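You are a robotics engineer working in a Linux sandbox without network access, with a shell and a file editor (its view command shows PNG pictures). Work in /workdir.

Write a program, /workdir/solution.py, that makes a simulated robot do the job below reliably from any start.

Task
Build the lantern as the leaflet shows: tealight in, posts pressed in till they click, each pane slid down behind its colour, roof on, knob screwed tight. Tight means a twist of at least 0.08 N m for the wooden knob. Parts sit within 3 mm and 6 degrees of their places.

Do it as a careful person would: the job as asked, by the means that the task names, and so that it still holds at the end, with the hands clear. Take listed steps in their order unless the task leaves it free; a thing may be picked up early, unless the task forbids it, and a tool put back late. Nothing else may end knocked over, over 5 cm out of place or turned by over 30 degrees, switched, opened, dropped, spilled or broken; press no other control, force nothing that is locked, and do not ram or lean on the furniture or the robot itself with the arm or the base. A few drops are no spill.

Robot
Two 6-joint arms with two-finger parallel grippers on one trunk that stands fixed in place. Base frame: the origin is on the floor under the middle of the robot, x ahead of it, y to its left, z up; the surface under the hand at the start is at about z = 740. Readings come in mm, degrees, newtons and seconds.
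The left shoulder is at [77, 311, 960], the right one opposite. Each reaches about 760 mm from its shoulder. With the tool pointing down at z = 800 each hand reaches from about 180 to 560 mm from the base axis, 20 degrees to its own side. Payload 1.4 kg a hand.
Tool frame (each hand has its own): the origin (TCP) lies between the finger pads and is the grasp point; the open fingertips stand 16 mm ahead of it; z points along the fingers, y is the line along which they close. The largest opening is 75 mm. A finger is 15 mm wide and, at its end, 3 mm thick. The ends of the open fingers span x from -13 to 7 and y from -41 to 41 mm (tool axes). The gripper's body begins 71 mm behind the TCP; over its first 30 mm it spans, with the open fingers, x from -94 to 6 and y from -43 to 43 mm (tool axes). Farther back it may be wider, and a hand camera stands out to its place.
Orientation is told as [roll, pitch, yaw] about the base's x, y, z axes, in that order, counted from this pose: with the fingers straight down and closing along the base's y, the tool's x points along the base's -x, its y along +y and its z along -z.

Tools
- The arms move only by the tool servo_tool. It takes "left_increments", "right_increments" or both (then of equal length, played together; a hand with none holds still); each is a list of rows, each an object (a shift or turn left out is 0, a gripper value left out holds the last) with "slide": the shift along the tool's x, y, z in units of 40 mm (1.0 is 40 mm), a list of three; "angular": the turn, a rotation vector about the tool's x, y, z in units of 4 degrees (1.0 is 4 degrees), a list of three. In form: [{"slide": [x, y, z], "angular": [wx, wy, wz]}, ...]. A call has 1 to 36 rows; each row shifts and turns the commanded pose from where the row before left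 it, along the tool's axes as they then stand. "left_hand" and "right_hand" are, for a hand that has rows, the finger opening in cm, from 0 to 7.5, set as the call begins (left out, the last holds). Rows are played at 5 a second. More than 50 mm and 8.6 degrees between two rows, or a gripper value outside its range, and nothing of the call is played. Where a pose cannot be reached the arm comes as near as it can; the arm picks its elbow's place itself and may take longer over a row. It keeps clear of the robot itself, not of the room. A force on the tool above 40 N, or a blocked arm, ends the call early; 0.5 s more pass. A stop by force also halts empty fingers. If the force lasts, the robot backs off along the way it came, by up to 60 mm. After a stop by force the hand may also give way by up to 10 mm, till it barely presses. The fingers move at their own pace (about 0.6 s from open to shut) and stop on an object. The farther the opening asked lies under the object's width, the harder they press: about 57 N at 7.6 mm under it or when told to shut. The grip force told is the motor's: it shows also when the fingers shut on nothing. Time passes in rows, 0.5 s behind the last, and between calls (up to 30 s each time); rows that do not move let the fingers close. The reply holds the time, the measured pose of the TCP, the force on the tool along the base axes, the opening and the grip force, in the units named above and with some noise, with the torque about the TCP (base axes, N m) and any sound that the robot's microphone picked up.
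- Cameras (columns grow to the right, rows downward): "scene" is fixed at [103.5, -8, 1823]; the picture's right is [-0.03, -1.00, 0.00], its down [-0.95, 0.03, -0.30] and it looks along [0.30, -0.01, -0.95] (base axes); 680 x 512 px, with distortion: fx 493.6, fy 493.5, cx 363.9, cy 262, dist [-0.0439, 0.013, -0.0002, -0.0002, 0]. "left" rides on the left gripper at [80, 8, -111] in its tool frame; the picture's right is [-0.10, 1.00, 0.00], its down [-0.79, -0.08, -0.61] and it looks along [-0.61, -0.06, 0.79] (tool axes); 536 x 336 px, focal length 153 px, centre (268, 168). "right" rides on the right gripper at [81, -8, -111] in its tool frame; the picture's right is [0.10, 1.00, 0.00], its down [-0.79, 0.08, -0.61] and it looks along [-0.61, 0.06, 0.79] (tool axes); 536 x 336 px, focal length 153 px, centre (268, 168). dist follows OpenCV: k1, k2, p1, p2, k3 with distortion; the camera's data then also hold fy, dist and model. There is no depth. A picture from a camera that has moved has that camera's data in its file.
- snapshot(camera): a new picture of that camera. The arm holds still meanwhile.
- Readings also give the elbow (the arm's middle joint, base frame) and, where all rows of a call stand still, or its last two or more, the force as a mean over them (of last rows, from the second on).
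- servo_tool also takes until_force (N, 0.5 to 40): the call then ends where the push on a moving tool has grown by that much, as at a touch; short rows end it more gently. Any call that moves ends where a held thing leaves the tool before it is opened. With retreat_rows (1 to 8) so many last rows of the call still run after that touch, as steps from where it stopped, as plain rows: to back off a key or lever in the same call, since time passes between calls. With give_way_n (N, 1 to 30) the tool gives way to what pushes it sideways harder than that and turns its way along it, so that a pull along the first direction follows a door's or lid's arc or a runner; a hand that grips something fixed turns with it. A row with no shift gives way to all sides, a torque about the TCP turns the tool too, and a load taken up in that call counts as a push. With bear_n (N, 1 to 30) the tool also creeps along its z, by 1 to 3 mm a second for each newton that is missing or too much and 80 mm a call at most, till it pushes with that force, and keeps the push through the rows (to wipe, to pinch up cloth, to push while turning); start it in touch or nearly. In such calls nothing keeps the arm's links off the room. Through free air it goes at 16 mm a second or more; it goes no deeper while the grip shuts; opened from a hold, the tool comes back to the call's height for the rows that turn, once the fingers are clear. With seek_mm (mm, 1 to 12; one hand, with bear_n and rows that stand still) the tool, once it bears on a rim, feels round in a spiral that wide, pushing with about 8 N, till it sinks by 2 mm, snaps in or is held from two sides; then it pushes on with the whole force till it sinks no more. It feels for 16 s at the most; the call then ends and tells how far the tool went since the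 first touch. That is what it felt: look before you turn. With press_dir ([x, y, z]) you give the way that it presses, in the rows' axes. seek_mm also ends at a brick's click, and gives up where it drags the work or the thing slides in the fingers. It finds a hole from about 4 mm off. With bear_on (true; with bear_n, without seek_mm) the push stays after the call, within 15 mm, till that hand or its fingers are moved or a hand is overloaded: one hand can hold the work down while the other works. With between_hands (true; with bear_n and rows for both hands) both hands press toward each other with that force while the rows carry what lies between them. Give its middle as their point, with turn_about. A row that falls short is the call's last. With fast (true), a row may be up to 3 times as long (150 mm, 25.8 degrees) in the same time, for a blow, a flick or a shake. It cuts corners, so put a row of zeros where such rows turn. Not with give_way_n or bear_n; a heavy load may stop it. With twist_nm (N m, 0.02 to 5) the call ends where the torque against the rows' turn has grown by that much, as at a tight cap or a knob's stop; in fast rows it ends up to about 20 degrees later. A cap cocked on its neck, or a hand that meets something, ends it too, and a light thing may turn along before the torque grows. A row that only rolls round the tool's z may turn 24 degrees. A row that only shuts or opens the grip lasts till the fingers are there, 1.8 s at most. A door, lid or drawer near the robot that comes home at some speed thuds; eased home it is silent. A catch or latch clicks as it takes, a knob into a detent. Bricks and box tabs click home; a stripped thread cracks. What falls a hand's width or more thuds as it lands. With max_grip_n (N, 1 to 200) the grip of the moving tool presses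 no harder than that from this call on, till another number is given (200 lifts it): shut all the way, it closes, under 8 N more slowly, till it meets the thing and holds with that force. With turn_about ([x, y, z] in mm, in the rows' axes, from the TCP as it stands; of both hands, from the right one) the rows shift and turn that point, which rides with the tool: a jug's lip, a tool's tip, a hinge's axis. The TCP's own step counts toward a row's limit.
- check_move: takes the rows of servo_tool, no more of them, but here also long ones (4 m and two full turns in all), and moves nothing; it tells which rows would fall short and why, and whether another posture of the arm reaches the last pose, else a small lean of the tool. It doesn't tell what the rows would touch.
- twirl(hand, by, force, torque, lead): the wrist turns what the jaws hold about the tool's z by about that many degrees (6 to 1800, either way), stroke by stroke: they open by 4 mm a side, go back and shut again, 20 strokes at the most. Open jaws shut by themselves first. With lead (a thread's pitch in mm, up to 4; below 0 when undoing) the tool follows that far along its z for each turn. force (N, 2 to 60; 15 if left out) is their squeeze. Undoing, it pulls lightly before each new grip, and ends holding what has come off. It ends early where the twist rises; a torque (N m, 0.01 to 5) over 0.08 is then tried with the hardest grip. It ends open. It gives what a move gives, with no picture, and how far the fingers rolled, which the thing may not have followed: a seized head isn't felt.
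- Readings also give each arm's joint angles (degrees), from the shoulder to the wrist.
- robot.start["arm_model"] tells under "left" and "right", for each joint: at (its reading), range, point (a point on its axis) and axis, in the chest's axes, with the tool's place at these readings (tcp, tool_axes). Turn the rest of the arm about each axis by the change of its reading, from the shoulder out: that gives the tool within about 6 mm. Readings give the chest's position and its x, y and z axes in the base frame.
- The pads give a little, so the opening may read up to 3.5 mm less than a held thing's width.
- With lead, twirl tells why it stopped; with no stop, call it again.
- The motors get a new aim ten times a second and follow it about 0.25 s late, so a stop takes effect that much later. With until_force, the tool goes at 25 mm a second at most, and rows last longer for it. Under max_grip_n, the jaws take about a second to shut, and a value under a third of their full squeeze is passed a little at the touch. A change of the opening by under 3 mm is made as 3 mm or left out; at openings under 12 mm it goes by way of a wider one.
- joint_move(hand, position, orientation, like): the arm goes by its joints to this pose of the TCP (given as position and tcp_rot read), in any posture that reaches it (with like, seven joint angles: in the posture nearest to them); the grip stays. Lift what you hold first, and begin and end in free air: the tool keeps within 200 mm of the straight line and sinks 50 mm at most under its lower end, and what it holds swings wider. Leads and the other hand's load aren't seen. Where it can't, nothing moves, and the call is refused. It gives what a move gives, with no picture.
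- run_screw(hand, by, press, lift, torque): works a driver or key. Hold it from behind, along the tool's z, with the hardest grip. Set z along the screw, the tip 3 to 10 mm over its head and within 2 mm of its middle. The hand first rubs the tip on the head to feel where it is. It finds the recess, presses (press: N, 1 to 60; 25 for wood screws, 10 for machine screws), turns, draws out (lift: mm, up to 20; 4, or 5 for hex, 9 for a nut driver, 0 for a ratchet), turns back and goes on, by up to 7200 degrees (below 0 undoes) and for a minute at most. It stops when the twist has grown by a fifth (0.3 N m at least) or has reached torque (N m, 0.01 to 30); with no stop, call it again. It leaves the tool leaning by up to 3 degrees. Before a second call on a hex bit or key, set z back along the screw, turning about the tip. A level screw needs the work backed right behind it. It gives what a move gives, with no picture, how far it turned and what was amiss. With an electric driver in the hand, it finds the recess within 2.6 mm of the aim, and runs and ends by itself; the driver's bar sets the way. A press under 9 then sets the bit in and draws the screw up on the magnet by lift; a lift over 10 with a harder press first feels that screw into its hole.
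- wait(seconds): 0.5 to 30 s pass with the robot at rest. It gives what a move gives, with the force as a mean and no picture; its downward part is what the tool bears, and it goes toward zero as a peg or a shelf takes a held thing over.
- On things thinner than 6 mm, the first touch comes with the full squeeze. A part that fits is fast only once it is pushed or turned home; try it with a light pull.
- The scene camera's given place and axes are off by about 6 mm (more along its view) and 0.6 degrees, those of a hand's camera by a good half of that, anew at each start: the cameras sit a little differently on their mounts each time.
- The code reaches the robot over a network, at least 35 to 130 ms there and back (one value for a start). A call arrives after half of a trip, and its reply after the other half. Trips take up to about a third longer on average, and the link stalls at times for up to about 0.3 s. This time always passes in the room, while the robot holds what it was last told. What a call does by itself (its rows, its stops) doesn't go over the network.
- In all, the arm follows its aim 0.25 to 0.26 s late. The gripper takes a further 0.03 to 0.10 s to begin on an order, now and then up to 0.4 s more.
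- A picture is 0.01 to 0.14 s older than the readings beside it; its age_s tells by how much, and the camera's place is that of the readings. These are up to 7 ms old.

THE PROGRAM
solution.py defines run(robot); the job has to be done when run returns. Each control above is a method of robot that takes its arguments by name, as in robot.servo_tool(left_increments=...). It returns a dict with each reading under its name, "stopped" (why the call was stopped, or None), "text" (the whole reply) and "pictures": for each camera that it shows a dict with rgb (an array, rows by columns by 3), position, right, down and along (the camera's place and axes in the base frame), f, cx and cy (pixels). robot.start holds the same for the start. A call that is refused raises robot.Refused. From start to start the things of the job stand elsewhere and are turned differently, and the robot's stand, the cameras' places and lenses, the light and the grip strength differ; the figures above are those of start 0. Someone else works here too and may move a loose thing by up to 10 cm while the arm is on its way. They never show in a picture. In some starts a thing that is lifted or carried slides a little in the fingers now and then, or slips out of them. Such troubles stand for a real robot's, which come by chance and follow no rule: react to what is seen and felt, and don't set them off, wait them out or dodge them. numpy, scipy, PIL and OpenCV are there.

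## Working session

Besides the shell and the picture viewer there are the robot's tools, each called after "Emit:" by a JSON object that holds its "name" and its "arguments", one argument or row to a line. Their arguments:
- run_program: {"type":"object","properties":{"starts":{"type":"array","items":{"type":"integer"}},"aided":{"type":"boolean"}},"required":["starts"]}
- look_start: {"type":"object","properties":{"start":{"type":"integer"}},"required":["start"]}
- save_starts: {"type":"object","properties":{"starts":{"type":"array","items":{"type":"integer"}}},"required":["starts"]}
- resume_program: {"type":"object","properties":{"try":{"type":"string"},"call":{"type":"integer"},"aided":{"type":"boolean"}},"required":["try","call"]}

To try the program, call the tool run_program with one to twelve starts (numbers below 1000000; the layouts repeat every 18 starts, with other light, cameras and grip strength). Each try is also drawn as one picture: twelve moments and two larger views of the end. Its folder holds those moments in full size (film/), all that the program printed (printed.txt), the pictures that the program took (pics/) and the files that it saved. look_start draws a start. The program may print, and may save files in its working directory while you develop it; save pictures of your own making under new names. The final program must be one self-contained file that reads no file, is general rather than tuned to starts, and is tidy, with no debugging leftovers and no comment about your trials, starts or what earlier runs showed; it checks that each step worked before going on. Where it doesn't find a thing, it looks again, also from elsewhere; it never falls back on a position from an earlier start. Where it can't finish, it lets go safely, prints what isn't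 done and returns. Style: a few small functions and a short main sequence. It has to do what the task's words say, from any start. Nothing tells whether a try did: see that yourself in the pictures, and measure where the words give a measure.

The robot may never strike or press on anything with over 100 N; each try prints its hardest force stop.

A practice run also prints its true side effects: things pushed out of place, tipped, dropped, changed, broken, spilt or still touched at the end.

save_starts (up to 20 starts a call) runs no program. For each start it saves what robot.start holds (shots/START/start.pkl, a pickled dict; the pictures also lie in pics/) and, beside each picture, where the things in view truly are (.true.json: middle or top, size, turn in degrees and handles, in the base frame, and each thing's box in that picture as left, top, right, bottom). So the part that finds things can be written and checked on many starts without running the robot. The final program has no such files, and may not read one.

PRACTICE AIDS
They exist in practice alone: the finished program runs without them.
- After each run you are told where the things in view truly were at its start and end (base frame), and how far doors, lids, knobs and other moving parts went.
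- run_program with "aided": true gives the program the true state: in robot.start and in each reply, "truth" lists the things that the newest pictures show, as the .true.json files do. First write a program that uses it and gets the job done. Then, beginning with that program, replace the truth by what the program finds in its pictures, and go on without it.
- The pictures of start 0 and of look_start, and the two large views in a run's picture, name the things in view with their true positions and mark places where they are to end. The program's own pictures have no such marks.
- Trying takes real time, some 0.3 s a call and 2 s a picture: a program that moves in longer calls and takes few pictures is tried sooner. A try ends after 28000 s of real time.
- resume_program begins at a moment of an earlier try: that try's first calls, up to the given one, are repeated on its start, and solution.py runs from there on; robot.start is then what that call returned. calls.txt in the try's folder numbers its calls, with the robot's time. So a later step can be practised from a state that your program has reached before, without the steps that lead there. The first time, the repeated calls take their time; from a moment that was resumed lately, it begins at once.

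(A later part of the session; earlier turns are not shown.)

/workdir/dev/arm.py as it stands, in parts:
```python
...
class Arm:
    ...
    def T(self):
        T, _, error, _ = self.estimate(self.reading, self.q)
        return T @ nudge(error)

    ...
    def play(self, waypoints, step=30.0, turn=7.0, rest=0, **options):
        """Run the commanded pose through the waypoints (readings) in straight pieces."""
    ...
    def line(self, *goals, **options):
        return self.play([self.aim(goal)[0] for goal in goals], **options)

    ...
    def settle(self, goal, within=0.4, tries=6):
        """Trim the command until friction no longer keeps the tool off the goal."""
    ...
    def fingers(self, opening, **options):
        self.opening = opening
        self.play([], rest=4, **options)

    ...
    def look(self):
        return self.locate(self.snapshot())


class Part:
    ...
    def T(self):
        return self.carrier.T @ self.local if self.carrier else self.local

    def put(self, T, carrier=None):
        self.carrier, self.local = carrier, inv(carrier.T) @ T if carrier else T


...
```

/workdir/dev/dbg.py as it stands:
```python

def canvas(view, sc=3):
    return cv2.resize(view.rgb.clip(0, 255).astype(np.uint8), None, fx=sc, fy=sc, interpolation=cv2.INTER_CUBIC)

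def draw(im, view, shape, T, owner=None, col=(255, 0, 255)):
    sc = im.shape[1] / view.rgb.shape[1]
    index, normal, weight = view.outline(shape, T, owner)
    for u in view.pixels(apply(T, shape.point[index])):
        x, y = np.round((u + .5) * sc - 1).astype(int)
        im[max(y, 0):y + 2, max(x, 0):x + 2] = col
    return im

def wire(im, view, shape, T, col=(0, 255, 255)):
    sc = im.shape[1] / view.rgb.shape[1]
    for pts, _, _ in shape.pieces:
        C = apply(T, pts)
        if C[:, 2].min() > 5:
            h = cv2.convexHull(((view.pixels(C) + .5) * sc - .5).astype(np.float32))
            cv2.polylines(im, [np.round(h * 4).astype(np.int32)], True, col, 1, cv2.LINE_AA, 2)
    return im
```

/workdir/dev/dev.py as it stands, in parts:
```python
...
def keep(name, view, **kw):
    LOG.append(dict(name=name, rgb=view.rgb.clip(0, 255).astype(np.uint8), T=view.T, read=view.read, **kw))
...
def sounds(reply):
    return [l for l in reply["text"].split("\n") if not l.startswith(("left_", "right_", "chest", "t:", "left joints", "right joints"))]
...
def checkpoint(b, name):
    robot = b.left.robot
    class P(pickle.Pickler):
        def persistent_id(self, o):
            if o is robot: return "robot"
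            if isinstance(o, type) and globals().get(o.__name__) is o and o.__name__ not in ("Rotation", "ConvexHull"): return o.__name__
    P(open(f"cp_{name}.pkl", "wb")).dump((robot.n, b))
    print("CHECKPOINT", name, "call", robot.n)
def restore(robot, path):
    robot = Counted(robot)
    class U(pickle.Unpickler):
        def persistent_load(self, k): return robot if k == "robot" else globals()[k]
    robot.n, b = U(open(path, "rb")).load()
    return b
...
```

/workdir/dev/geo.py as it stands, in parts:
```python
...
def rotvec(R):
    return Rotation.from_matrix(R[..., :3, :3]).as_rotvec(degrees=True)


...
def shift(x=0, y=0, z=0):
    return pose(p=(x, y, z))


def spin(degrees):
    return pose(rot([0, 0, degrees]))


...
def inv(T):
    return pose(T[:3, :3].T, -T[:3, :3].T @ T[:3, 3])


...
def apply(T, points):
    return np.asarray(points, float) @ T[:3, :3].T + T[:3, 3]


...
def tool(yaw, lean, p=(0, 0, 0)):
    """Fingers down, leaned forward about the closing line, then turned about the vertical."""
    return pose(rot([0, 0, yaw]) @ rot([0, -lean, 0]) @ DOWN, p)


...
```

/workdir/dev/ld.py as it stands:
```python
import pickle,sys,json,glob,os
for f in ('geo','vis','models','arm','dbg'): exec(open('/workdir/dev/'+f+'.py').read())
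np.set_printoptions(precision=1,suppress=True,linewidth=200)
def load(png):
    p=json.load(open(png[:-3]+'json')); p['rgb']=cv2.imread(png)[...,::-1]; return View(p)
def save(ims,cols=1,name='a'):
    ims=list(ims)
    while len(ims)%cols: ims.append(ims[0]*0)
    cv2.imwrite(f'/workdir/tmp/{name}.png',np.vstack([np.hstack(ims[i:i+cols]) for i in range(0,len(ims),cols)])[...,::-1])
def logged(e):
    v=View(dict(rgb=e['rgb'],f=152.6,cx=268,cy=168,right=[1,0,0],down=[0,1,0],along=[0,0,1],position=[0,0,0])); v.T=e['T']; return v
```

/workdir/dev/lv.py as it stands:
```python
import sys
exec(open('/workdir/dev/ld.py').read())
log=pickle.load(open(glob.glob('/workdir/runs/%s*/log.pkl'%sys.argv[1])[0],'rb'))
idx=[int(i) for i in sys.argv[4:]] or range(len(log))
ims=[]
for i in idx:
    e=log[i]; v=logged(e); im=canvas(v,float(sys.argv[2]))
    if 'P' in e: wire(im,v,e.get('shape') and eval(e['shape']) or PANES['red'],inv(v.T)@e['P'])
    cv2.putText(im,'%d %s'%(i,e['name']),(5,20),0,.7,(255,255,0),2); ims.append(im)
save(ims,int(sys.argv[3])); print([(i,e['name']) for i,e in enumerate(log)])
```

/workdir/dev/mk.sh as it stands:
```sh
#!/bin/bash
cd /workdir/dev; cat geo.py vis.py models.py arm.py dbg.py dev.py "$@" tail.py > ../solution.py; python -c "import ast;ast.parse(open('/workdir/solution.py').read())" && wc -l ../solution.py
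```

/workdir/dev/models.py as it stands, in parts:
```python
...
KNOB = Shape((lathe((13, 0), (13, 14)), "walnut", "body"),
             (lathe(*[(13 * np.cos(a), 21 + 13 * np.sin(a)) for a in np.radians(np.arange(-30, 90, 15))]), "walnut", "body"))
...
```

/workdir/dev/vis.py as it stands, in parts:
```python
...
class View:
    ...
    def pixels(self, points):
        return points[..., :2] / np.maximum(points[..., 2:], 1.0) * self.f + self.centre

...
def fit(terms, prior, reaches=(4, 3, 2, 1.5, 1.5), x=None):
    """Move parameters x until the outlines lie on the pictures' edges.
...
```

Emit:
{"name": "resume_program", "arguments": {
  "try": "009_start2",
  "call": 136
}}

```text
start 2: the program ran to its end; ended at 267 s after 133 calls; force stops 0; side effects: lantern knob is still touched; picture: runs/013_start2/film.png
truly, at the start (base frame, mm): beeswax tealight middle [510.0, -380.0, 756.0], turned -113.0 degrees; red glass pane middle [442.0, -265.0, 798.0], turned -90.0 degrees; blue glass pane middle [542.0, -150.0, 798.0], turned -90.0 degrees; yellow glass pane middle [442.0, -155.0, 798.0], turned -90.0 degrees; green glass pane middle [542.0, -260.0, 798.0], turned -90.0 degrees; lantern roof middle [434.0, 234.0, 777.0], turned -61.0 degrees; grooved lantern post middle [553.0, 325.0, 807.0], turned -90.0 degrees; grooved lantern post middle [553.0, 265.0, 807.0], turned -90.0 degrees; grooved lantern post middle [553.0, 205.0, 807.0], turned -90.0 degrees; grooved lantern post middle [553.0, 145.0, 807.0], turned -90.0 degrees; wooden knob middle [505.0, 380.0, 766.0], turned -90.0 degrees; purple moon cloth middle [418.0, 605.0, 763.0], its own corners [[350.0, 643.0, 740.0], [337.0, 532.0, 741.0], [557.0, 514.0, 740.0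], [476.0, 714.0, 740.0]], 38% lying open; slate lantern base middle [485.0, 10.0, 759.0], turned -90.0 degrees; lantern board middle [485.0, 10.0, 752.0], turned -90.0 degrees
truly, at the end (base frame, mm): beeswax tealight middle [510.0, -380.0, 756.0], turned -113.0 degrees; red glass pane middle [443.0, -265.0, 798.0], turned -90.0 degrees; blue glass pane middle [543.0, -150.0, 798.0], turned -90.0 degrees; yellow glass pane middle [443.0, -155.0, 798.0], turned -90.0 degrees; green glass pane middle [543.0, -260.0, 798.0], turned -90.0 degrees; lantern roof middle [485.0, 9.0, 891.0], turned -91.0 degrees; grooved lantern post middle [441.0, 53.0, 814.0], turned -90.0 degrees; grooved lantern post middle [441.0, -35.0, 814.0], turned -90.0 degrees; grooved lantern post middle [529.0, 54.0, 814.0], turned -90.0 degrees; grooved lantern post middle [529.0, -34.0, 814.0], turned -90.0 degrees; wooden knob middle [483.0, 8.0, 955.0], turned -75.0 degrees; slate lantern base middle [485.0, 10.0, 759.0], turned -90.0 degrees; lantern board middle [485.0, 10.0, 752.0], turned -90.0 degrees; lantern leaflet middle [724.0, 57.0, 873.0], turned -92.0 degrees
.   1.9 -4.2] [ 3.  -1.8  0.8]
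    [ 1.9 -0.4 95.6] [-0.5 -0.5  0.2] lag [-4.9  2.1 -3. ] [-0.1 -0.4  1.7]
    [ 1.6 -0.8 92.7] [-0.7 -0.3  0.2] lag [-5.   1.8 -2.9] [-1.6 -0.7  3.5]
try -2 0
  over l t 217.6 at [ -6.8   3.8 150. ] off [ -3.    0.9 103.8] [0.1 0.3 0.1] lag [-6.5  3.  -6.4] F [ 0.9 -0.7 -1.1] w 28.6  
    [ -3.1   1.3 102.2] [0.1 0.3 0.4] lag [-6.1  3.  -5. ] [ 0.3  0.3 -0.6]
    [-2.2  1.8 99.8] [0.1 0.3 0.5] lag [-5.2  3.5 -4.4] [-1.3  0.1  0.9]
    [-0.8  0.6 97.1] [-0.2 -0.   0.4] lag [-4.1  2.4 -4.1] [-0.4  0.   1. ]
    [-0.3 -0.5 95.4] [-0.3 -0.2  0.4] lag [-3.7  1.4 -2.8] [-3.2  0.5 -0.9]
    [ 0.5 -1.2 93.4] [-0.5 -0.3  0.4] lag [-3.   0.8 -1.9] [-0.4 -0.5 -0.5]
try 4 0
  over l t 226.1 at [  0.5   4.  150.9] off [  4.2   1.1 104.7] [ 0.1  0.  -0.1] lag [-5.5  3.4 -7.1] F [ 2.7 -2.4 -0.9] w 28.6  
    [  3.9   1.2 103.7] [-0.  -0.1  0.1] lag [-5.6  3.2 -5.1] [-0.2 -1.1  0.6]
    [  3.7   1.3 101.4] [ 0.  -0.1  0.1] lag [-5.8  3.2 -4.4] [-0.8  0.4  0.5]
    [ 3.2  1.4 98.2] [-0.  -0.1  0.1] lag [-6.4  3.3 -4.6] [0.1 0.1 0.7]
    [ 4.   0.5 96.6] [-0.2 -0.3  0. ] lag [-5.6  2.6 -3.2] [-4.   2.2  3.5]
    [ 4.5  0.2 95.7] [-0.5 -0.4  0.2] lag [-5.3  2.5 -1.2] [-2.1 -0.2  4.7]
try -4 0
  over l t 234.6 at [ -8.5   3.3 149.4] off [ -4.7   0.4 103.2] [-0.   0.3  0.2] lag [-6.3  2.5 -5. ] F [-2.   2.  -0.2] w 28.6  
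    [ -4.1  -0.7 101.7] [-0.3 -0.1  0.3] lag [-5.5  1.3 -3.5] [ 2.  -0.9  0.7]
    [ -2.6  -1.1 100.8] [-0.6 -0.4  0.3] lag [-4.2  1.1 -1.4] [ 0.1 -0.3  1.5]
    [-1.7 -2.1 98.8] [-0.7 -0.8  0.4] lag [-3.7  0.2 -0.5] [0.6 0.6 1.8]
    [-0.2 -1.7 97.3] [-0.9 -1.1  0.5] lag [-2.5  0.7  1. ] [ 3.1 -2.9  1.2]
    [ 0.4 -1.2 95.1] [-1.  -1.2  0.6] lag [-1.9  1.2  1.7] [ 0.1 -0.2  1.3]
try 0 0
  over l t 243.5 at [ -4.5   4.6 149.5] off [ -0.7   1.7 103.3] [ 0.5  0.5 -0.2] lag [-5.3  4.4 -4.6] F [-2.2  2.1 -1.4] w 28.6  
    [ -0.4   1.7 101.3] [ 0.3  0.3 -0. ] lag [-4.5  3.8 -3.6] [-0.4 -0.5  1.1]
    [ 0.3  0.8 99.4] [-0.  -0.1 -0.1] lag [-4.1  3.1 -2.5] [ 3.4 -2.   0.6]
    [ 0.3 -0.4 98. ] [-0.1 -0.2 -0.2] lag [-4.2  2.  -0.9] [0.2 0.6 1.2]
    [ 1.7 -0.6 95.8] [-0.3 -0.5 -0.1] lag [-3.   1.9 -0.1] [ 0.2 -0.1  2. ]
    [ 1.8 -2.7 93.3] [-0.6 -0.6 -0.3] lag [-3.   0.1  0.3] [ 1.3 -1.8  1.7]
[[ 1.   0.  -0.   1.2]
 [-0.   1.   0.  -3.1]
 [ 0.  -0.   1.  93.4]
 [ 0.   0.   0.   1. ]]
shut l t 262.4 at [ 17.  370.4  -2.2] off [-0.   0.4 -0.2] [-0.1 -0.  -0.1] lag [-3.7  1.3 -2.2] F [-1.1 -0.3  2.1] w 24.6  
CHECKPOINT knob call 269
```

```bash
cd /workdir/dev; head -42 ../runs/013_start2/printed.txt; python lv.py 013 1.8 2 0 2 3 4 6 8 10 11
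```

```text
shut l t 147.1 at [-55.3 224.6  26.2] off [-0.3  0.6  2.2] [ 0.2 -0.5  0.4] lag [ 2.5 -1.6  1.1] F [-2.2  0.6  0.5] w 28.6  
up l t 150.9 at [-56.3 226.6 167.1]  lag [-1.3  2.5 -6.9] F [-0.3 -0.5 -4.1] w 28.6  
[-0.01, -0.13, -4.24]
try 0 0
  over l t 166.6 at [ -3.2   2.9 150.5] off [  0.6  -0.  104.3] [0.1 0.1 0.1] lag [-2.7  1.9 -6.2] F [-4.   3.  -2.1] w 28.6  
    [ -0.5   1.3 102.2] [0.2 0.3 0.3] lag [-3.3  2.7 -5.3] [-2.7  2.6 -1.1]
    [-0.5  1.2 98.6] [0.  0.1 0.4] lag [-3.5  2.7 -5.9] [-2.   1.2  0.9]
    [-0.6  0.5 96.7] [-0.1 -0.1  0.3] lag [-3.7  2.1 -4.8] [ 0.8 -1.5  1.1]
    [ 0.5 -0.1 94.4] [-0.4 -0.2  0.3] lag [-2.7  1.7 -4.1] [-0.2 -0.7  1.2]
    [ 1.4 -0.5 92.5] [-0.6 -0.4  0.3] lag [-2.   1.4 -3.1] [-4.1  1.9  1.5]
try 0 2
  over l t 174.7 at [ -4.3   5.1 149.3] off [ -0.6   2.2 103.1] [ 0.1  0.1 -0.2] lag [-4.8  2.5 -7.5] F [ 1.6 -1.2 -2.1] w 28.6  
    [  0.    2.5 102.3] [-0.   0.1 -0. ] lag [-3.8  2.5 -5.3] [-4.1  1.8 -0.2]
    [  0.2   1.9 100.9] [-0.1 -0.1  0. ] lag [-3.8  1.9 -3.7] [-3.1  2.1 -1.3]
    [ 0.7  0.7 97.7] [-0.2 -0.4  0. ] lag [-3.5  0.8 -3.9] [ 2.  -1.4  0.7]
    [ 1.5 -0.1 96.6] [-0.6 -0.6 -0. ] lag [-2.9  0.2 -2.1] [ 0.5 -0.6  1.9]
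    [ 1.4 -0.3 93.1] [-0.8 -0.5 -0. ] lag [-2.9  0.2 -2.6] [-0.2 -1.2  1.1]
try 0 -2
  over l t 183.3 at [ -4.5   1.7 149.6] off [ -0.7  -1.2 103.4] [0.2 0.3 0.1] lag [-4.   2.1 -7.3] F [ 2.2 -1.5 -4.3] w 28.6  
    [ -2.1  -0.5 101.1] [0.2 0.4 0.2] lag [-4.8  2.3 -6.6] [ 3.5 -2.3 -0.9]
    [-1.2 -0.2 99.9] [0.1 0.2 0.3] lag [-4.   2.6 -4.8] [-0.8 -0.7  0.9]
    [-1.  -1.2 97.2] [0.  0.2 0.2] lag [-3.9  1.7 -4.6] [ 0.7 -1.2  0.6]
    [-0.2 -1.5 95.3] [-0.1  0.   0.2] lag [-3.2  1.4 -3.5] [-0.6 -0.3  1. ]
    [ 0.7 -1.5 92.6] [-0.2 -0.2  0.3] lag [-2.5  1.5 -3.2] [ 0.3 -0.1  1. ]
try 0 4
  over l t 191.8 at [ -4.9   7.7 149.4] off [ -1.2   4.8 103.2] [ 0.1  0.4 -0.2] lag [-4.6  1.9 -7. ] F [ 1.7 -2.3 -1.5] w 28.6  
    [ -1.4   5.6 101.5] [0.1 0.3 0.1] lag [-4.3  2.3 -5.7] [ 0.  -0.1  0.3]
    [-1.2  5.8 99.8] [0.1 0.3 0.2] lag [-4.1  2.4 -4.4] [-1.5 -0.1  1.3]
    [ 0.   5.1 98.9] [-0.3 -0.2  0.1] lag [-3.3  2.  -2.4] [-1.2 -0.2  0.2]
    [ 1.   2.8 98.3] [-0.6 -0.6 -0.1] lag [-2.6  0.  -0. ] [-0.5  1.2  3.2]
    [ 1.9  1.5 96.6] [-1.2 -0.7 -0.2] lag [-1.9 -0.9  1.2] [ 1.6 -1.7  1.5]
try 0 -4
  over l t 200.3 at [ -3.9  -1.3 150.4] off [ -0.2  -4.3 104.2] [-0.1  0.  -0.1] lag [-5.1  3.4 -4.6] F [ 2.4 -1.5 -0.5] w 28.6  
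    [ -1.2  -4.6 101.5] [-0.   0.1  0.1] lag [-5.8  2.7 -4.3] [-0.2 -0.1  1.1]
    [-1.4 -4.7 97.9] [0.  0.2 0.1] lag [-5.9  2.5 -4.9] [-0.7  1.   0.5]
    [-0.4 -3.8 95.2] [ 0.1 -0.1  0.4] lag [-5.2  3.3 -4.6] [-0.4  0.5  1.4]
    [ 0.3 -2.8 92.5] [ 0.2 -0.1  0.3] lag [-4.5  4.2 -4.3] [-0.4  0.1  2.1]
    [ 0.9 -2.7 91.6] [ 0.1 -0.3  0.4] lag [-4.1  4.4 -2.3] [-2.3  1.1  4.2]
try 2 0
  over l t 208.5 at [ -3.4   2.8 149.9] off [  0.4  -0.1 103.7] [-0.   0.1 -0.1] lag [-6.2  2.4 -6.8] F [ 0.  -0.1 -2.4] w 28.6  
    [  0.8   0.2 103. ] [-0.1 -0.1  0.2] lag [-5.6  2.5 -4.5] [ 2.3 -1.8  0.1]
    [ 0.5  0.4 99.2] [-0.1 -0.1  0.2] lag [-5.9  2.6 -5.3] [-0.3  0.3  1.1]
[(0, 'at'), (1, 'up'), (2, 'over'), (3, 'under'), (4, 'under'), (5, 'over'), (6, 'under'), (7, 'free'), (8, 'free'), (9, 'at'), (10, 'over'), (11, 'over')]
```

View /workdir/tmp/a.png

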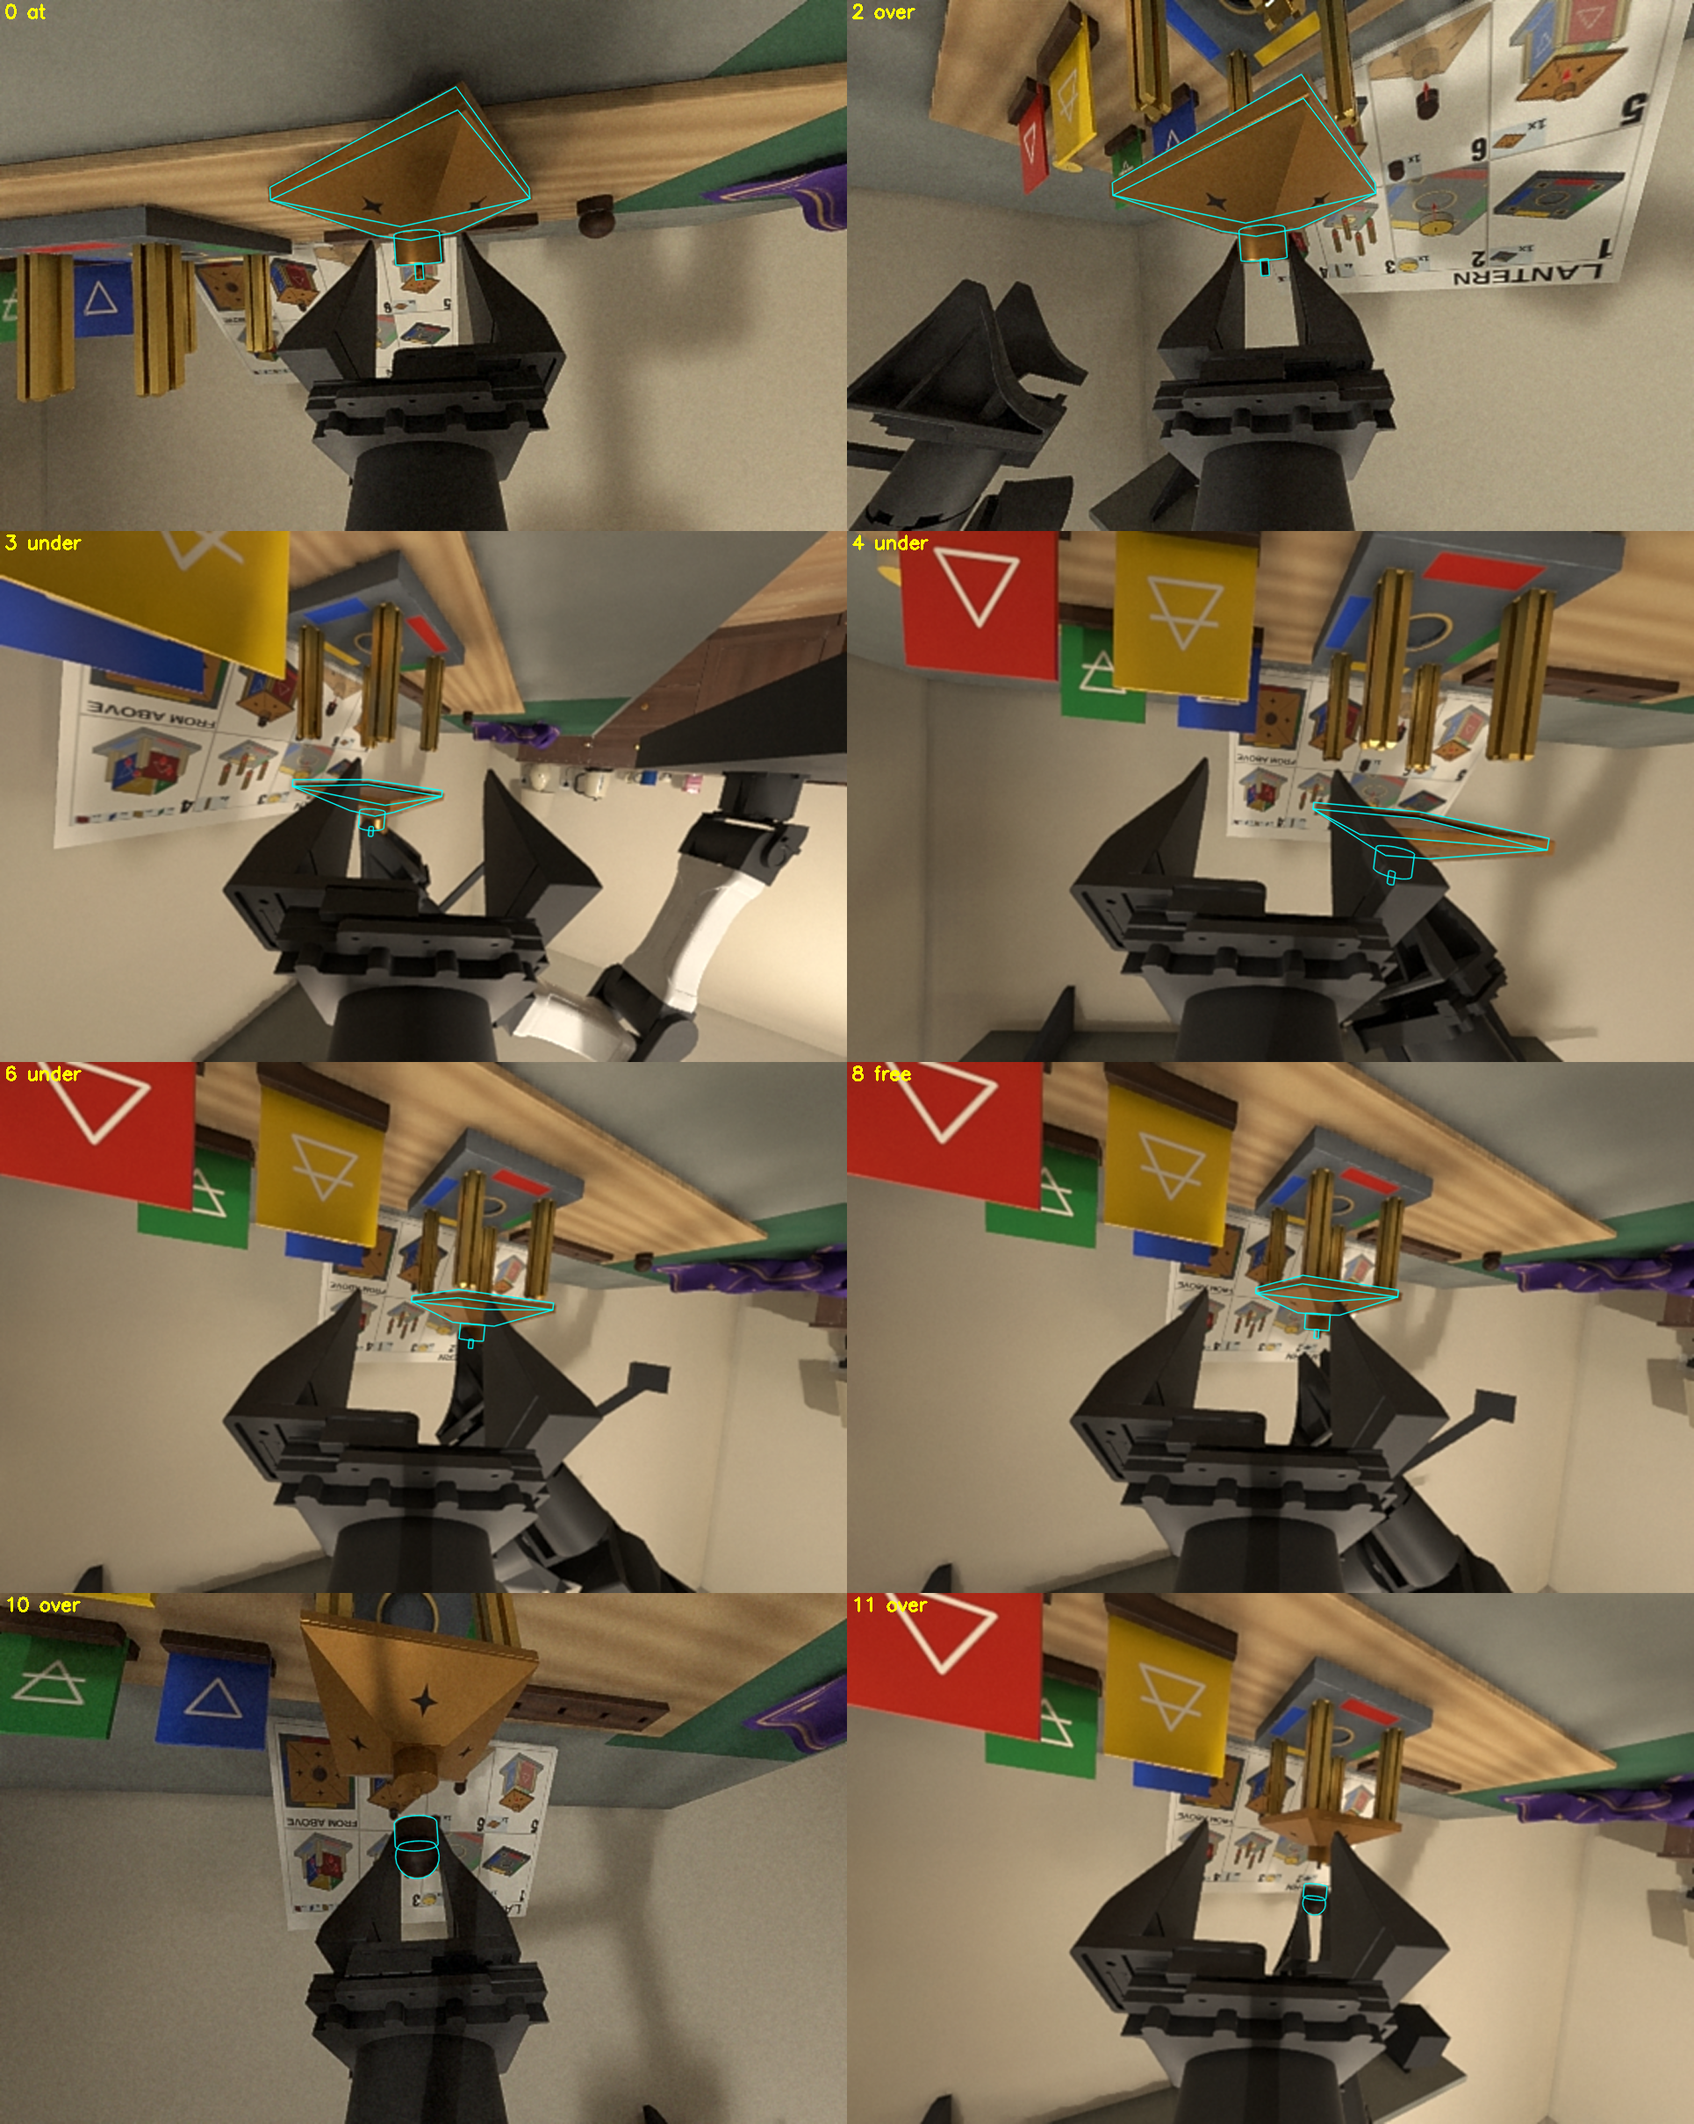

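```bash
cd /workdir/dev; cat > e10.py <<'E'

def run(robot):
    b = restore(robot, "/workdir/runs/013_start2/cp_knob.pkl"); L, R = b.left, b.right
    roof, knob = b.parts[-2:]; roof.put(shift(0, -0.5, 94))
    R.line(tool(40, 55, (-110, -130, 200)))
    grip = knob.local
    G = lambda z, yaw: shift(0, -0.5, z) @ spin(yaw) @ inv(grip)
    def st(tag):
        K = L.T @ grip
        print(tag, "t %.1f" % L.reply["t"], K[:3, 3], "tilt", K[:2, 2] * 57.3, "lag", L.reading[:3, 3] - L.command[:3, 3], rotvec(L.reading @ inv(L.command)), "F", L.force, "M", L.reply["left_wrist_torque"], L.width, L.reply["left_grip_force"], L.reply["stopped"] or "", sounds(L.reply) or "")
    L.line(G(157, 15)); L.look(); L.settle(G(155, 15), .6, 4); st("over"); keep("over", R.look(), P=knob.T, shape="KNOB")
    for i in range(8):
        L.play([shift(z=-1.5) @ L.command], step=1.5); st("down")
    z = knob.T[2, 3]; keep("on", L.look(), P=knob.T, shape="KNOB"); keep("on", R.look(), P=knob.T, shape="KNOB")
    for s in range(16):
        ok = L.line(*[G(z - 4, y) for y in np.linspace(15, -85, 15)[1:]], twist_nm=0.15, max_grip_n=15); st("turned %d" % s)
        z = knob.T[2, 3]
        if not ok:
            break
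        L.line(G(z, -85)); L.fingers(36); st("   open")
        if s % 3 == 0: keep("s%d" % s, L.look(), P=shift(0, -.5, z), shape="KNOB")
        L.line(*[G(z, y) for y in np.linspace(-85, 15, 14)[1:]]); L.settle(G(z, 15), .8, 2)
        L.fingers(0, max_grip_n=15); st("   shut")
    checkpoint(b, "stop")
    L.play([L.reading]); L.fingers(40); L.line(shift(z=40) @ L.T); keep("end", L.look(), P=shift(0, -.5, z), shape="KNOB")
E
./mk.sh ecom.py e10.py
```

```text
729 ../solution.py
```

Emit:
{"name": "resume_program", "arguments": {
  "try": "013_start2",
  "call": 269
}}

```text
start 2: the program ran to its end; ended at 367 s after 53 calls; force stops 0; side effects: none; picture: runs/014_start2/film.png
truly, at the start (base frame, mm): beeswax tealight middle [510.0, -380.0, 756.0], turned -113.0 degrees; red glass pane middle [442.0, -265.0, 798.0], turned -90.0 degrees; blue glass pane middle [542.0, -150.0, 798.0], turned -90.0 degrees; yellow glass pane middle [442.0, -155.0, 798.0], turned -90.0 degrees; green glass pane middle [542.0, -260.0, 798.0], turned -90.0 degrees; lantern roof middle [434.0, 234.0, 777.0], turned -61.0 degrees; grooved lantern post middle [553.0, 325.0, 807.0], turned -90.0 degrees; grooved lantern post middle [553.0, 265.0, 807.0], turned -90.0 degrees; grooved lantern post middle [553.0, 205.0, 807.0], turned -90.0 degrees; grooved lantern post middle [553.0, 145.0, 807.0], turned -90.0 degrees; wooden knob middle [505.0, 380.0, 766.0], turned -90.0 degrees; purple moon cloth middle [418.0, 605.0, 763.0], its own corners [[350.0, 643.0, 740.0], [337.0, 532.0, 741.0], [557.0, 514.0, 740.0], [476.0, 714.0, 740.0]], 38% lying open; slate lantern base middle [485.0, 10.0, 759.0], turned -90.0 degrees; lantern board middle [485.0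, 10.0, 752.0], turned -90.0 degrees
truly, at the end (base frame, mm): beeswax tealight middle [510.0, -380.0, 756.0], turned -113.0 degrees; red glass pane middle [444.0, -265.0, 798.0], turned -90.0 degrees; blue glass pane middle [544.0, -150.0, 798.0], turned -90.0 degrees; yellow glass pane middle [444.0, -155.0, 798.0], turned -90.0 degrees; green glass pane middle [544.0, -260.0, 798.0], turned -90.0 degrees; lantern roof middle [486.0, 10.0, 891.0], turned -90.0 degrees; grooved lantern post middle [441.0, 53.0, 814.0], turned -90.0 degrees; grooved lantern post middle [441.0, -35.0, 814.0], turned -90.0 degrees; grooved lantern post middle [529.0, 54.0, 814.0], turned -90.0 degrees; grooved lantern post middle [529.0, -34.0, 814.0], turned -90.0 degrees; wooden knob middle [486.0, 10.0, 932.0], turned -111.0 degrees; slate lantern base middle [485.0, 9.0, 759.0], turned -90.0 degrees; lantern board middle [485.0, 10.0, 752.0], turned -90.0 degrees; lantern leaflet middle [724.0, 57.0, 873.0], turned -92.0 degrees
 [-0.1 -0.2] lag [-3.9  0.7  1.4] [-0.1  0.1  0.2] F [ 3.2 -3.9  6.2] M [-0.23, 0.01, -0.02] 24.6 56.9  
down t 278.5 [  1.   -0.1 147.7] tilt [-0.  -0.3] lag [-3.8  0.7  2.4] [-0.   0.2  0.3] F [ 1.7 -3.   8. ] M [-0.35, 0.16, -0.05] 24.6 57.4  
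down t 279.3 [  1.4   0.6 147.4] tilt [-0.2 -0.2] lag [-3.5  1.4  3.6] [-0.2  0.   0.4] F [ 2.6 -2.9  9.2] M [-0.35, 0.25, -0.04] 24.6 56.7  
turned 0 t 286.7 [ -1.5  -2.4 147. ] tilt [-0.3  1.1] lag [-1.5 -1.5  3.6] [-1.1 -0.3  0.3] F [-7.7  3.9  3.9] M [0.02, 0.0, 0.05] 25.1 18.8  
   open t 289.4 [ -2.5  -1.4 148.7] tilt [-0.5  0.7] lag [-2.5 -0.6  1.7] [-0.7 -0.4  0.1] F [ 0.8 -0.1 -0.5] M [0.01, -0.01, -0.01] 36.0 0.0  
   shut t 299.0 [  0.3   0.8 144.9] tilt [ 0.  -0.2] lag [-3.5  1.1 -2.2] [-0.3  0.2  0. ] F [-1.9  1.7 -0.6] M [-0.01, -0.1, 0.05] 25.1 13.6  
turned 1 t 306.4 [ -1.1   1.  143.7] tilt [-0.6 -0.2] lag [-1.2  1.5  0.6] [ 0.2 -0.5  0.5] F [-6.1  2.3  0.2] M [-0.04, -0.03, 0.07] 25.1 13.3  
   open t 309.0 [ -1.    1.  143.9] tilt [-0.6 -0.2] lag [-1.1  1.5  0.2] [ 0.2 -0.5  0.5] F [-0.9 -0.5 -0.1] M [0.06, -0.02, -0.01] 36.0 0.1  
   shut t 318.9 [ -0.6   0.  142.5] tilt [ 0.  -0.2] lag [-3.7 -0.3 -0.9] [-0.3  0.2  0.1] F [ 4.3 -4.   1.4] M [0.05, 0.17, 0.0] 25.2 15.9  
turned 2 t 327.4 [ -0.9  -0.6 141.2] tilt [-0.4  0.2] lag [-1.  -0.   1.5] [-0.2 -0.4  0.8] F [-6.2  2.7  0.8] M [-0.08, 0.0, 0.06] 25.3 15.8  
   open t 330.0 [ -1.3   0.1 142. ] tilt [-0.5  0. ] lag [-1.4  0.7  0.8] [-0.  -0.5  0.6] F [ 0.4 -0.2 -0.9] M [0.0, 0.02, -0.03] 36.3 0.0  
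   shut t 339.5 [ -1.    0.1 141.7] tilt [-0.2 -0.2] lag [-3.7 -0.7  1.1] [-0.3 -0.1 -0.1] F [ 3.3 -4.5  4.1] M [-0.01, 0.1, -0.01] 25.1 15.5  
turned 3 t 347.7 [ -0.1   0.1 140.1] tilt [-0.4  0.3] lag [-0.2  0.7  2.9] [-0.3 -0.4  0.7] F [-6.3  3.4  0.6] M [-0.03, -0.03, 0.08] 25.1 15.3  
   open t 350.4 [ -0.6  -0.  141.1] tilt [-0.4  0.2] lag [-0.7  0.6  1. ] [-0.2 -0.4  0.7] F [-0.1 -0.3  0.7] M [0.04, -0.01, 0.01] 36.0 0.2  
   shut t 359.6 [ -0.2   1.  138. ] tilt [ 0.1 -0.1] lag [-1.9  0.2 -1. ] [-0.3  0.1  0.2] F [-1.6  2.4  0.3] M [-0.03, -0.05, 0.05] 28.9 10.3  
turned 4 t 363.9 [ -1.6   0.1 136.5] tilt [-0.2  0.4] lag [0. 0. 0.] [0. 0. 0.] F [-3.4  3.1  0.3] M [-0.03, -0.03, -0.03] 29.1 10.4 stopped in row 10 (left hand): the torque grew by the amount asked; the commanded pose is now the measured one ['stopped in row 10 (left hand): the torque grew by the amount asked; the commanded pose is now the measured one']
CHECKPOINT stop call 318
```

```bash
cd /workdir/dev; head -9 ../runs/014_start2/printed.txt; python - <<'E'
exec(open('/workdir/dev/ld.py').read())
log=pickle.load(open('/workdir/runs/014_start2/log.pkl','rb'))
ims=[]
for i,e in enumerate(log):
    v=logged(e); P=e['P']
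    u=v.pixels(apply(inv(v.T)@P,[[0,0,10]]))[0]; h=50
    x0=int(np.clip(u[0]-h,0,536-2*h)); y0=int(np.clip(u[1]-h,0,336-2*h)); sc=600/(2*h)
    v.rgb=255*(v.rgb/255)**.65; im=canvas(v,sc); wire(im,v,KNOB,inv(v.T)@P)
    ims.append(im[int(y0*sc):int(y0*sc)+600,int(x0*sc):int(x0*sc)+600])
save(ims,3)
E
```

```text
over t 272.2 [  2.   -1.3 155.8] tilt [-0.1  0. ] lag [-2.8 -0.3 -0.1] [-0.3  0.1  0.2] F [-5.2  5.2 -0.6] M [-0.05, -0.02, 0.0] 24.6 57.2  
down t 273.3 [  1.7  -0.6 154.5] tilt [ 0.  -0.1] lag [-3.1  0.3  0.1] [-0.2  0.2  0.2] F [ 1.  -1.   0.4] M [-0.03, 0.03, 0.01] 24.6 57.0  
down t 274.1 [  0.7  -0.5 152.6] tilt [ 0.2 -0.2] lag [-4.   0.3 -0.3] [-0.1  0.4  0.2] F [ 2.7 -3.6  0.8] M [-0.02, 0.06, -0.01] 24.6 57.0  
down t 275.1 [  0.9   0.1 151. ] tilt [ 0.2 -0.3] lag [-3.8  0.9 -0.4] [-0.   0.4  0.3] F [ 1.8 -2.   1.2] M [0.02, 0.06, 0.03] 24.6 57.1  
down t 275.8 [  0.7  -0.3 149.4] tilt [ 0.1 -0.2] lag [-4.   0.5 -0.4] [-0.1  0.4  0.2] F [ 4.6 -4.1  1.9] M [-0.09, 0.0, -0.06] 24.6 57.4  
down t 276.6 [  1.3   0.8 148.8] tilt [ 0.  -0.2] lag [-3.5  1.6  0.4] [-0.1  0.2  0.3] F [ 4.1 -4.6  4.5] M [-0.18, 0.01, -0.04] 24.6 57.4  
down t 277.5 [  0.9  -0.1 148.2] tilt [-0.1 -0.2] lag [-3.9  0.7  1.4] [-0.1  0.1  0.2] F [ 3.2 -3.9  6.2] M [-0.23, 0.01, -0.02] 24.6 56.9  
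down t 278.5 [  1.   -0.1 147.7] tilt [-0.  -0.3] lag [-3.8  0.7  2.4] [-0.   0.2  0.3] F [ 1.7 -3.   8. ] M [-0.35, 0.16, -0.05] 24.6 57.4  
down t 279.3 [  1.4   0.6 147.4] tilt [-0.2 -0.2] lag [-3.5  1.4  3.6] [-0.2  0.   0.4] F [ 2.6 -2.9  9.2] M [-0.35, 0.25, -0.04] 24.6 56.7  
```

View /workdir/tmp/a.png

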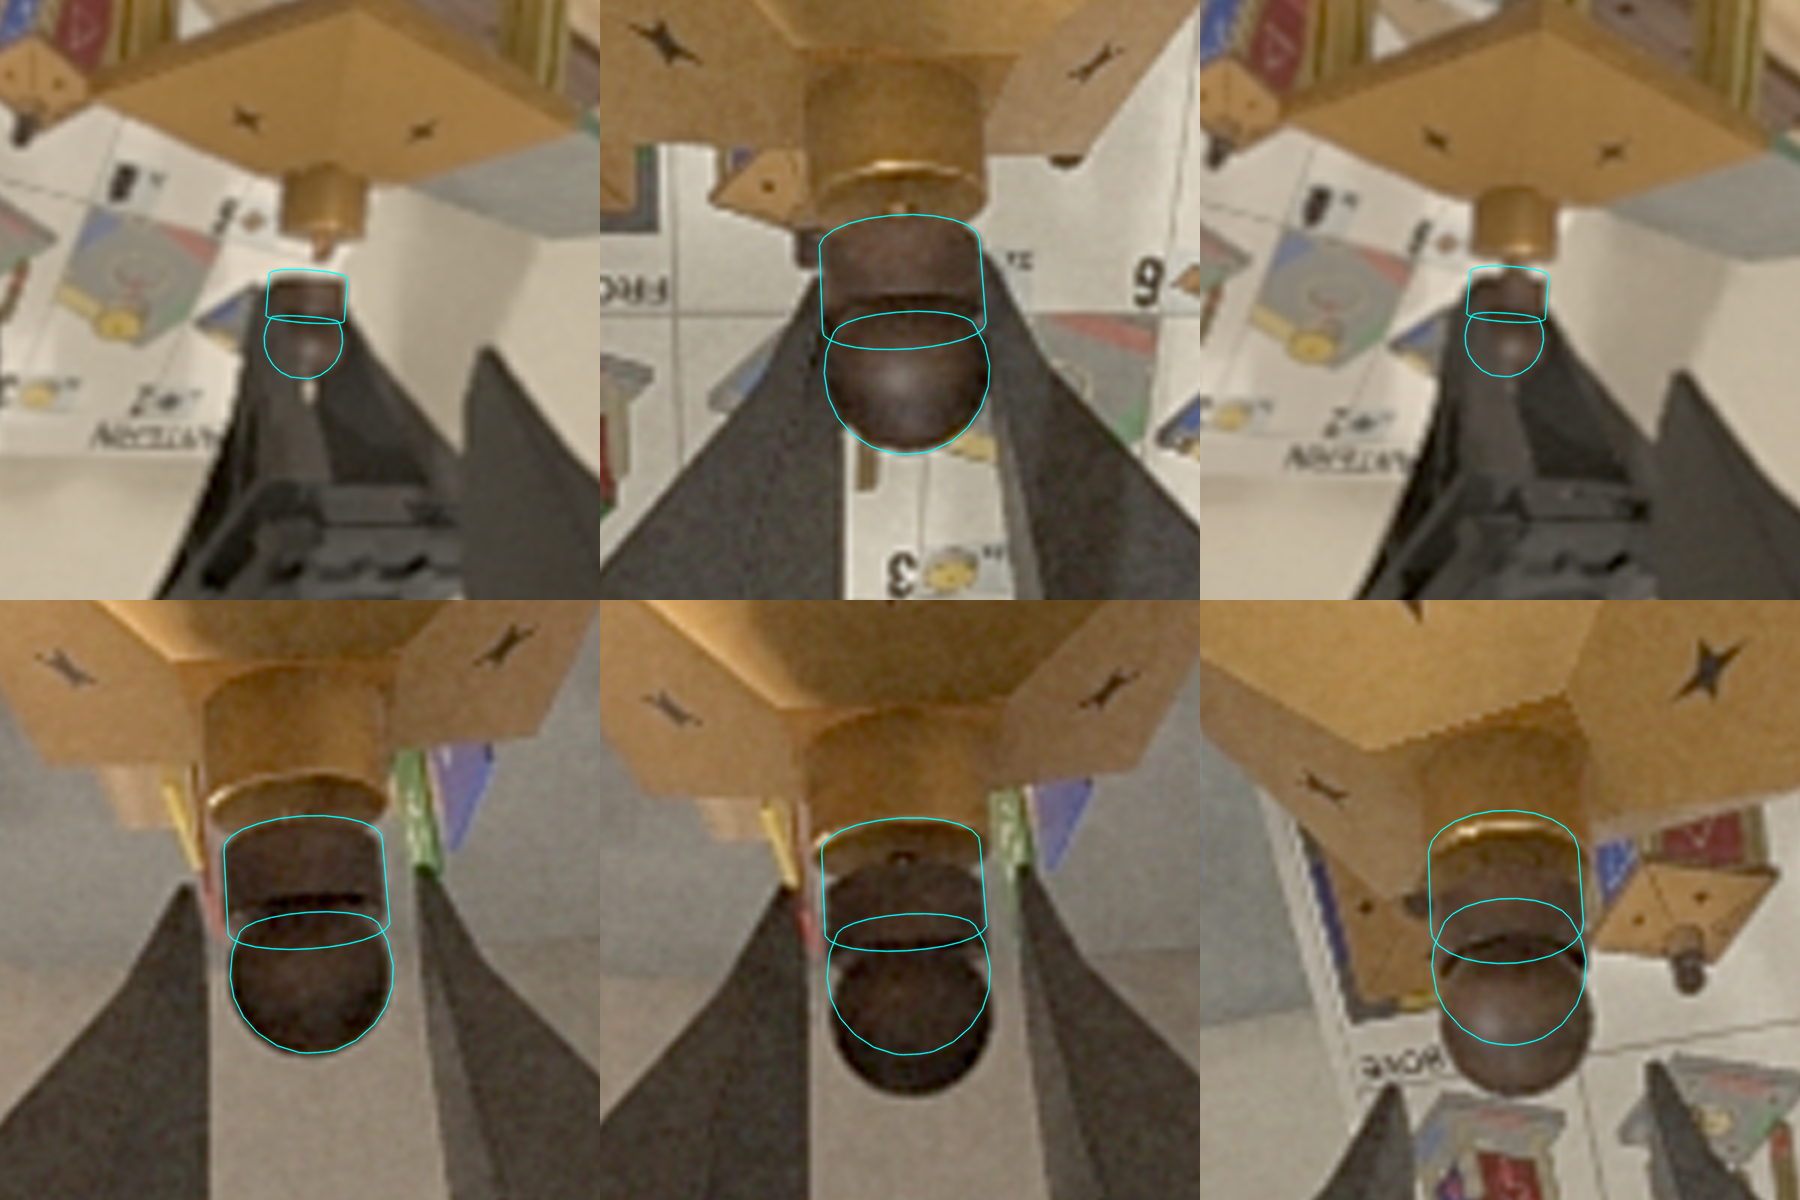

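```bash
cd /workdir/dev; python - <<'E'
s=open('e10.py').read()
a=s.index('    for s in range(16):'); b=s.index('    checkpoint')
s=s[:a]+'''    for s in range(30):
        z = max(147.5 - 0.33 * s, 142)
        ok = L.line(*[G(z - 2.5, y) for y in np.linspace(20, -90, 15)[1:]], twist_nm=0.15, max_grip_n=15); st("turned %d" % s)
        if not ok:
            break
        L.fingers(36)
        if s % 3 == 0:
            v = L.look(); x, c, f = fit(lambda x: [(v, KNOB, inv(v.T) @ shift(x[0], x[1], z + x[2]), knob)], np.diag([1, 1, 9.]))
            print("   knob", x + [0, 0, z], f); keep("s%d" % s, v, P=shift(x[0], x[1], z + x[2]), shape="KNOB")
        L.line(*[G(z + 1, y) for y in np.linspace(-90, 20, 15)[1:]]); L.settle(G(z + 1, 20), .8, 2)
        L.fingers(0, max_grip_n=15); st("   shut")
'''+s[b:]
open('e10.py','w').write(s)
E
./mk.sh ecom.py e10.py
```

```text
731 ../solution.py
```

Emit:
{"name": "resume_program", "arguments": {
  "try": "013_start2",
  "call": 269
}}

```text
start 2: the program ran to its end; ended at 662 s after 143 calls; force stops 0; side effects: none; picture: runs/015_start2/film.png
truly, at the start (base frame, mm): beeswax tealight middle [510.0, -380.0, 756.0], turned -113.0 degrees; red glass pane middle [442.0, -265.0, 798.0], turned -90.0 degrees; blue glass pane middle [542.0, -150.0, 798.0], turned -90.0 degrees; yellow glass pane middle [442.0, -155.0, 798.0], turned -90.0 degrees; green glass pane middle [542.0, -260.0, 798.0], turned -90.0 degrees; lantern roof middle [434.0, 234.0, 777.0], turned -61.0 degrees; grooved lantern post middle [553.0, 325.0, 807.0], turned -90.0 degrees; grooved lantern post middle [553.0, 265.0, 807.0], turned -90.0 degrees; grooved lantern post middle [553.0, 205.0, 807.0], turned -90.0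 degrees; grooved lantern post middle [553.0, 145.0, 807.0], turned -90.0 degrees; wooden knob middle [505.0, 380.0, 766.0], turned -90.0 degrees; purple moon cloth middle [418.0, 605.0, 763.0], its own corners [[350.0, 643.0, 740.0], [337.0, 532.0, 741.0], [557.0, 514.0, 740.0], [476.0, 714.0, 740.0]], 38% lying open; slate lantern base middle [485.0, 10.0, 759.0], turned -90.0 degrees; lantern board middle [485.0, 10.0, 752.0], turned -90.0 degrees
truly, at the end (base frame, mm): beeswax tealight middle [510.0, -380.0, 756.0], turned -113.0 degrees; red glass pane middle [444.0, -265.0, 798.0], turned -90.0 degrees; blue glass pane middle [544.0, -150.0, 798.0], turned -90.0 degrees; yellow glass pane middle [444.0, -155.0, 798.0], turned -90.0 degrees; green glass pane middle [544.0, -260.0, 798.0], turned -90.0 degrees; lantern roof middle [485.0, 10.0, 891.0], turned -89.0 degrees; grooved lantern post middle [441.0, 54.0, 814.0], turned -90.0 degrees; grooved lantern post middle [441.0, -34.0, 814.0], turned -90.0 degrees; grooved lantern post middle [529.0, 54.0, 814.0], turned -90.0 degrees; grooved lantern post middle [529.0, -34.0, 814.0], turned -90.0 degrees; wooden knob middle [485.0, 10.0, 927.0], turned -75.0 degrees; slate lantern base middle [485.0, 10.0, 759.0], turned -90.0 degrees; lantern board middle [485.0, 10.0, 752.0], turned -90.0 degrees; lantern leaflet middle [724.0, 57.0, 873.0], turned -92.0 degrees
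  0. ] lag [-1.8  1.9  0.5] [-0.  -0.9  0.5] F [-6.6  2.  -0.8] M [0.0, -0.01, 0.1] 25.2 15.2  
   knob [ -0.8   0.2 144.1] 0.33636679848091683
   shut t 529.0 [ -1.5   0.1 142.7] tilt [ 0.1 -0. ] lag [-5.1  1.7 -0.9] [-0.2  0.1 -0.2] F [ 3.8 -3.8  0.4] M [-0.08, 0.07, -0.01] 25.1 14.8  
turned 13 t 536.8 [ -1.5   2.  141.2] tilt [-1.   0.1] lag [-1.7  2.6  0.4] [-0.1 -1.   0.3] F [-9.   2.9 -0.9] M [0.0, 0.0, 0.1] 25.1 15.3  
   shut t 548.7 [ -0.5   0.8 141.9] tilt [ 0.3 -0.3] lag [-4.5  3.3 -0.5] [ 0.  -0.  -0.2] F [-4.3  2.6  0.1] M [0.0, -0.09, 0.04] 25.1 16.0  
turned 14 t 557.3 [ -0.9   1.1 141.3] tilt [-0.9 -0.1] lag [-1.1  1.6  0.9] [ 0.1 -0.9  0.3] F [-7.6  1.6 -4.1] M [-0.01, -0.13, 0.12] 25.1 15.4  
   shut t 569.4 [  0.    0.5 142.8] tilt [-0.  -0.1] lag [-3.6  1.7 -0.5] [-0.  -0.2 -0.1] F [ 0.9 -0.8  0.6] M [-0.01, -0.01, -0.01] 25.2 16.1  
turned 15 t 576.8 [ -1.6   1.6 141.6] tilt [-0.9  0.3] lag [-1.7  2.3  1.5] [-0.3 -0.8  0.4] F [ 7.1 -1.5  4.3] M [0.12, 0.14, 0.04] 25.3 16.6  
   knob [ -0.9   0.4 143.1] 0.35762277076617
   shut t 589.0 [ -0.3   0.7 142.1] tilt [ 0.1 -0.4] lag [-3.7  2.   0.7] [ 0.3 -0.4 -0.3] F [-3.2  2.9  0. ] M [-0.01, -0.11, 0.01] 25.1 14.4  
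turned 16 t 597.2 [ -1.4   1.5 141.4] tilt [-1.2 -0.2] lag [-1.6  2.   1.7] [ 0.2 -1.1  0.5] F [-7.1  1.1  0. ] M [0.0, -0.07, 0.09] 25.1 14.8  
   shut t 609.3 [ -0.4   0.8 143.2] tilt [ 0.1 -0.1] lag [-4.3  2.4  1. ] [ 0.  -0.5  0. ] F [ 4.6 -4.9  4. ] M [0.04, 0.09, 0.02] 25.1 15.2  
turned 17 t 618.3 [ -2.    1.2 141.9] tilt [-0.9  0.1] lag [-2.2  1.8  2.3] [-0.1 -0.9  0.5] F [-8.   1.5 -0.5] M [-0.04, -0.01, 0.04] 25.1 15.1  
   shut t 630.1 [ -0.2   0.4 142.5] tilt [-0.1 -0.1] lag [-3.6  2.5  1.8] [ 0.1 -0.6 -0.1] F [-1.   1.2  0.6] M [0.0, 0.03, -0.02] 25.2 15.9  
turned 18 t 637.2 [ -1.8   1.4 142.4] tilt [-1.  -0.3] lag [-2.   1.9  2.9] [ 0.3 -1.   0.4] F [-7.1  0.9  0.6] M [-0.03, -0.1, 0.06] 25.2 16.6  
   knob [ -0.8   0.1 141.3] 0.3633059136674372
   shut t 649.2 [ -0.7   0.7 143. ] tilt [ 0.3 -0.4] lag [-3.9  2.9  1.7] [ 0.5 -0.2 -0.2] F [-4.6  4.  -0.9] M [-0.01, -0.11, 0.02] 25.1 15.1  
turned 19 t 657.9 [ -1.4   0.7 141.7] tilt [-0.6 -0.1] lag [0. 0. 0.] [0. 0. 0.] F [ 6.5 -2.7  0.7] M [0.04, 0.1, -0.07] 25.1 14.7 stopped in row 27 (left hand): the torque grew by the amount asked; the commanded pose is now the measured one ['stopped in row 27 (left hand): the torque grew by the amount asked; the commanded pose is now the measured one']
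CHECKPOINT stop call 408
```

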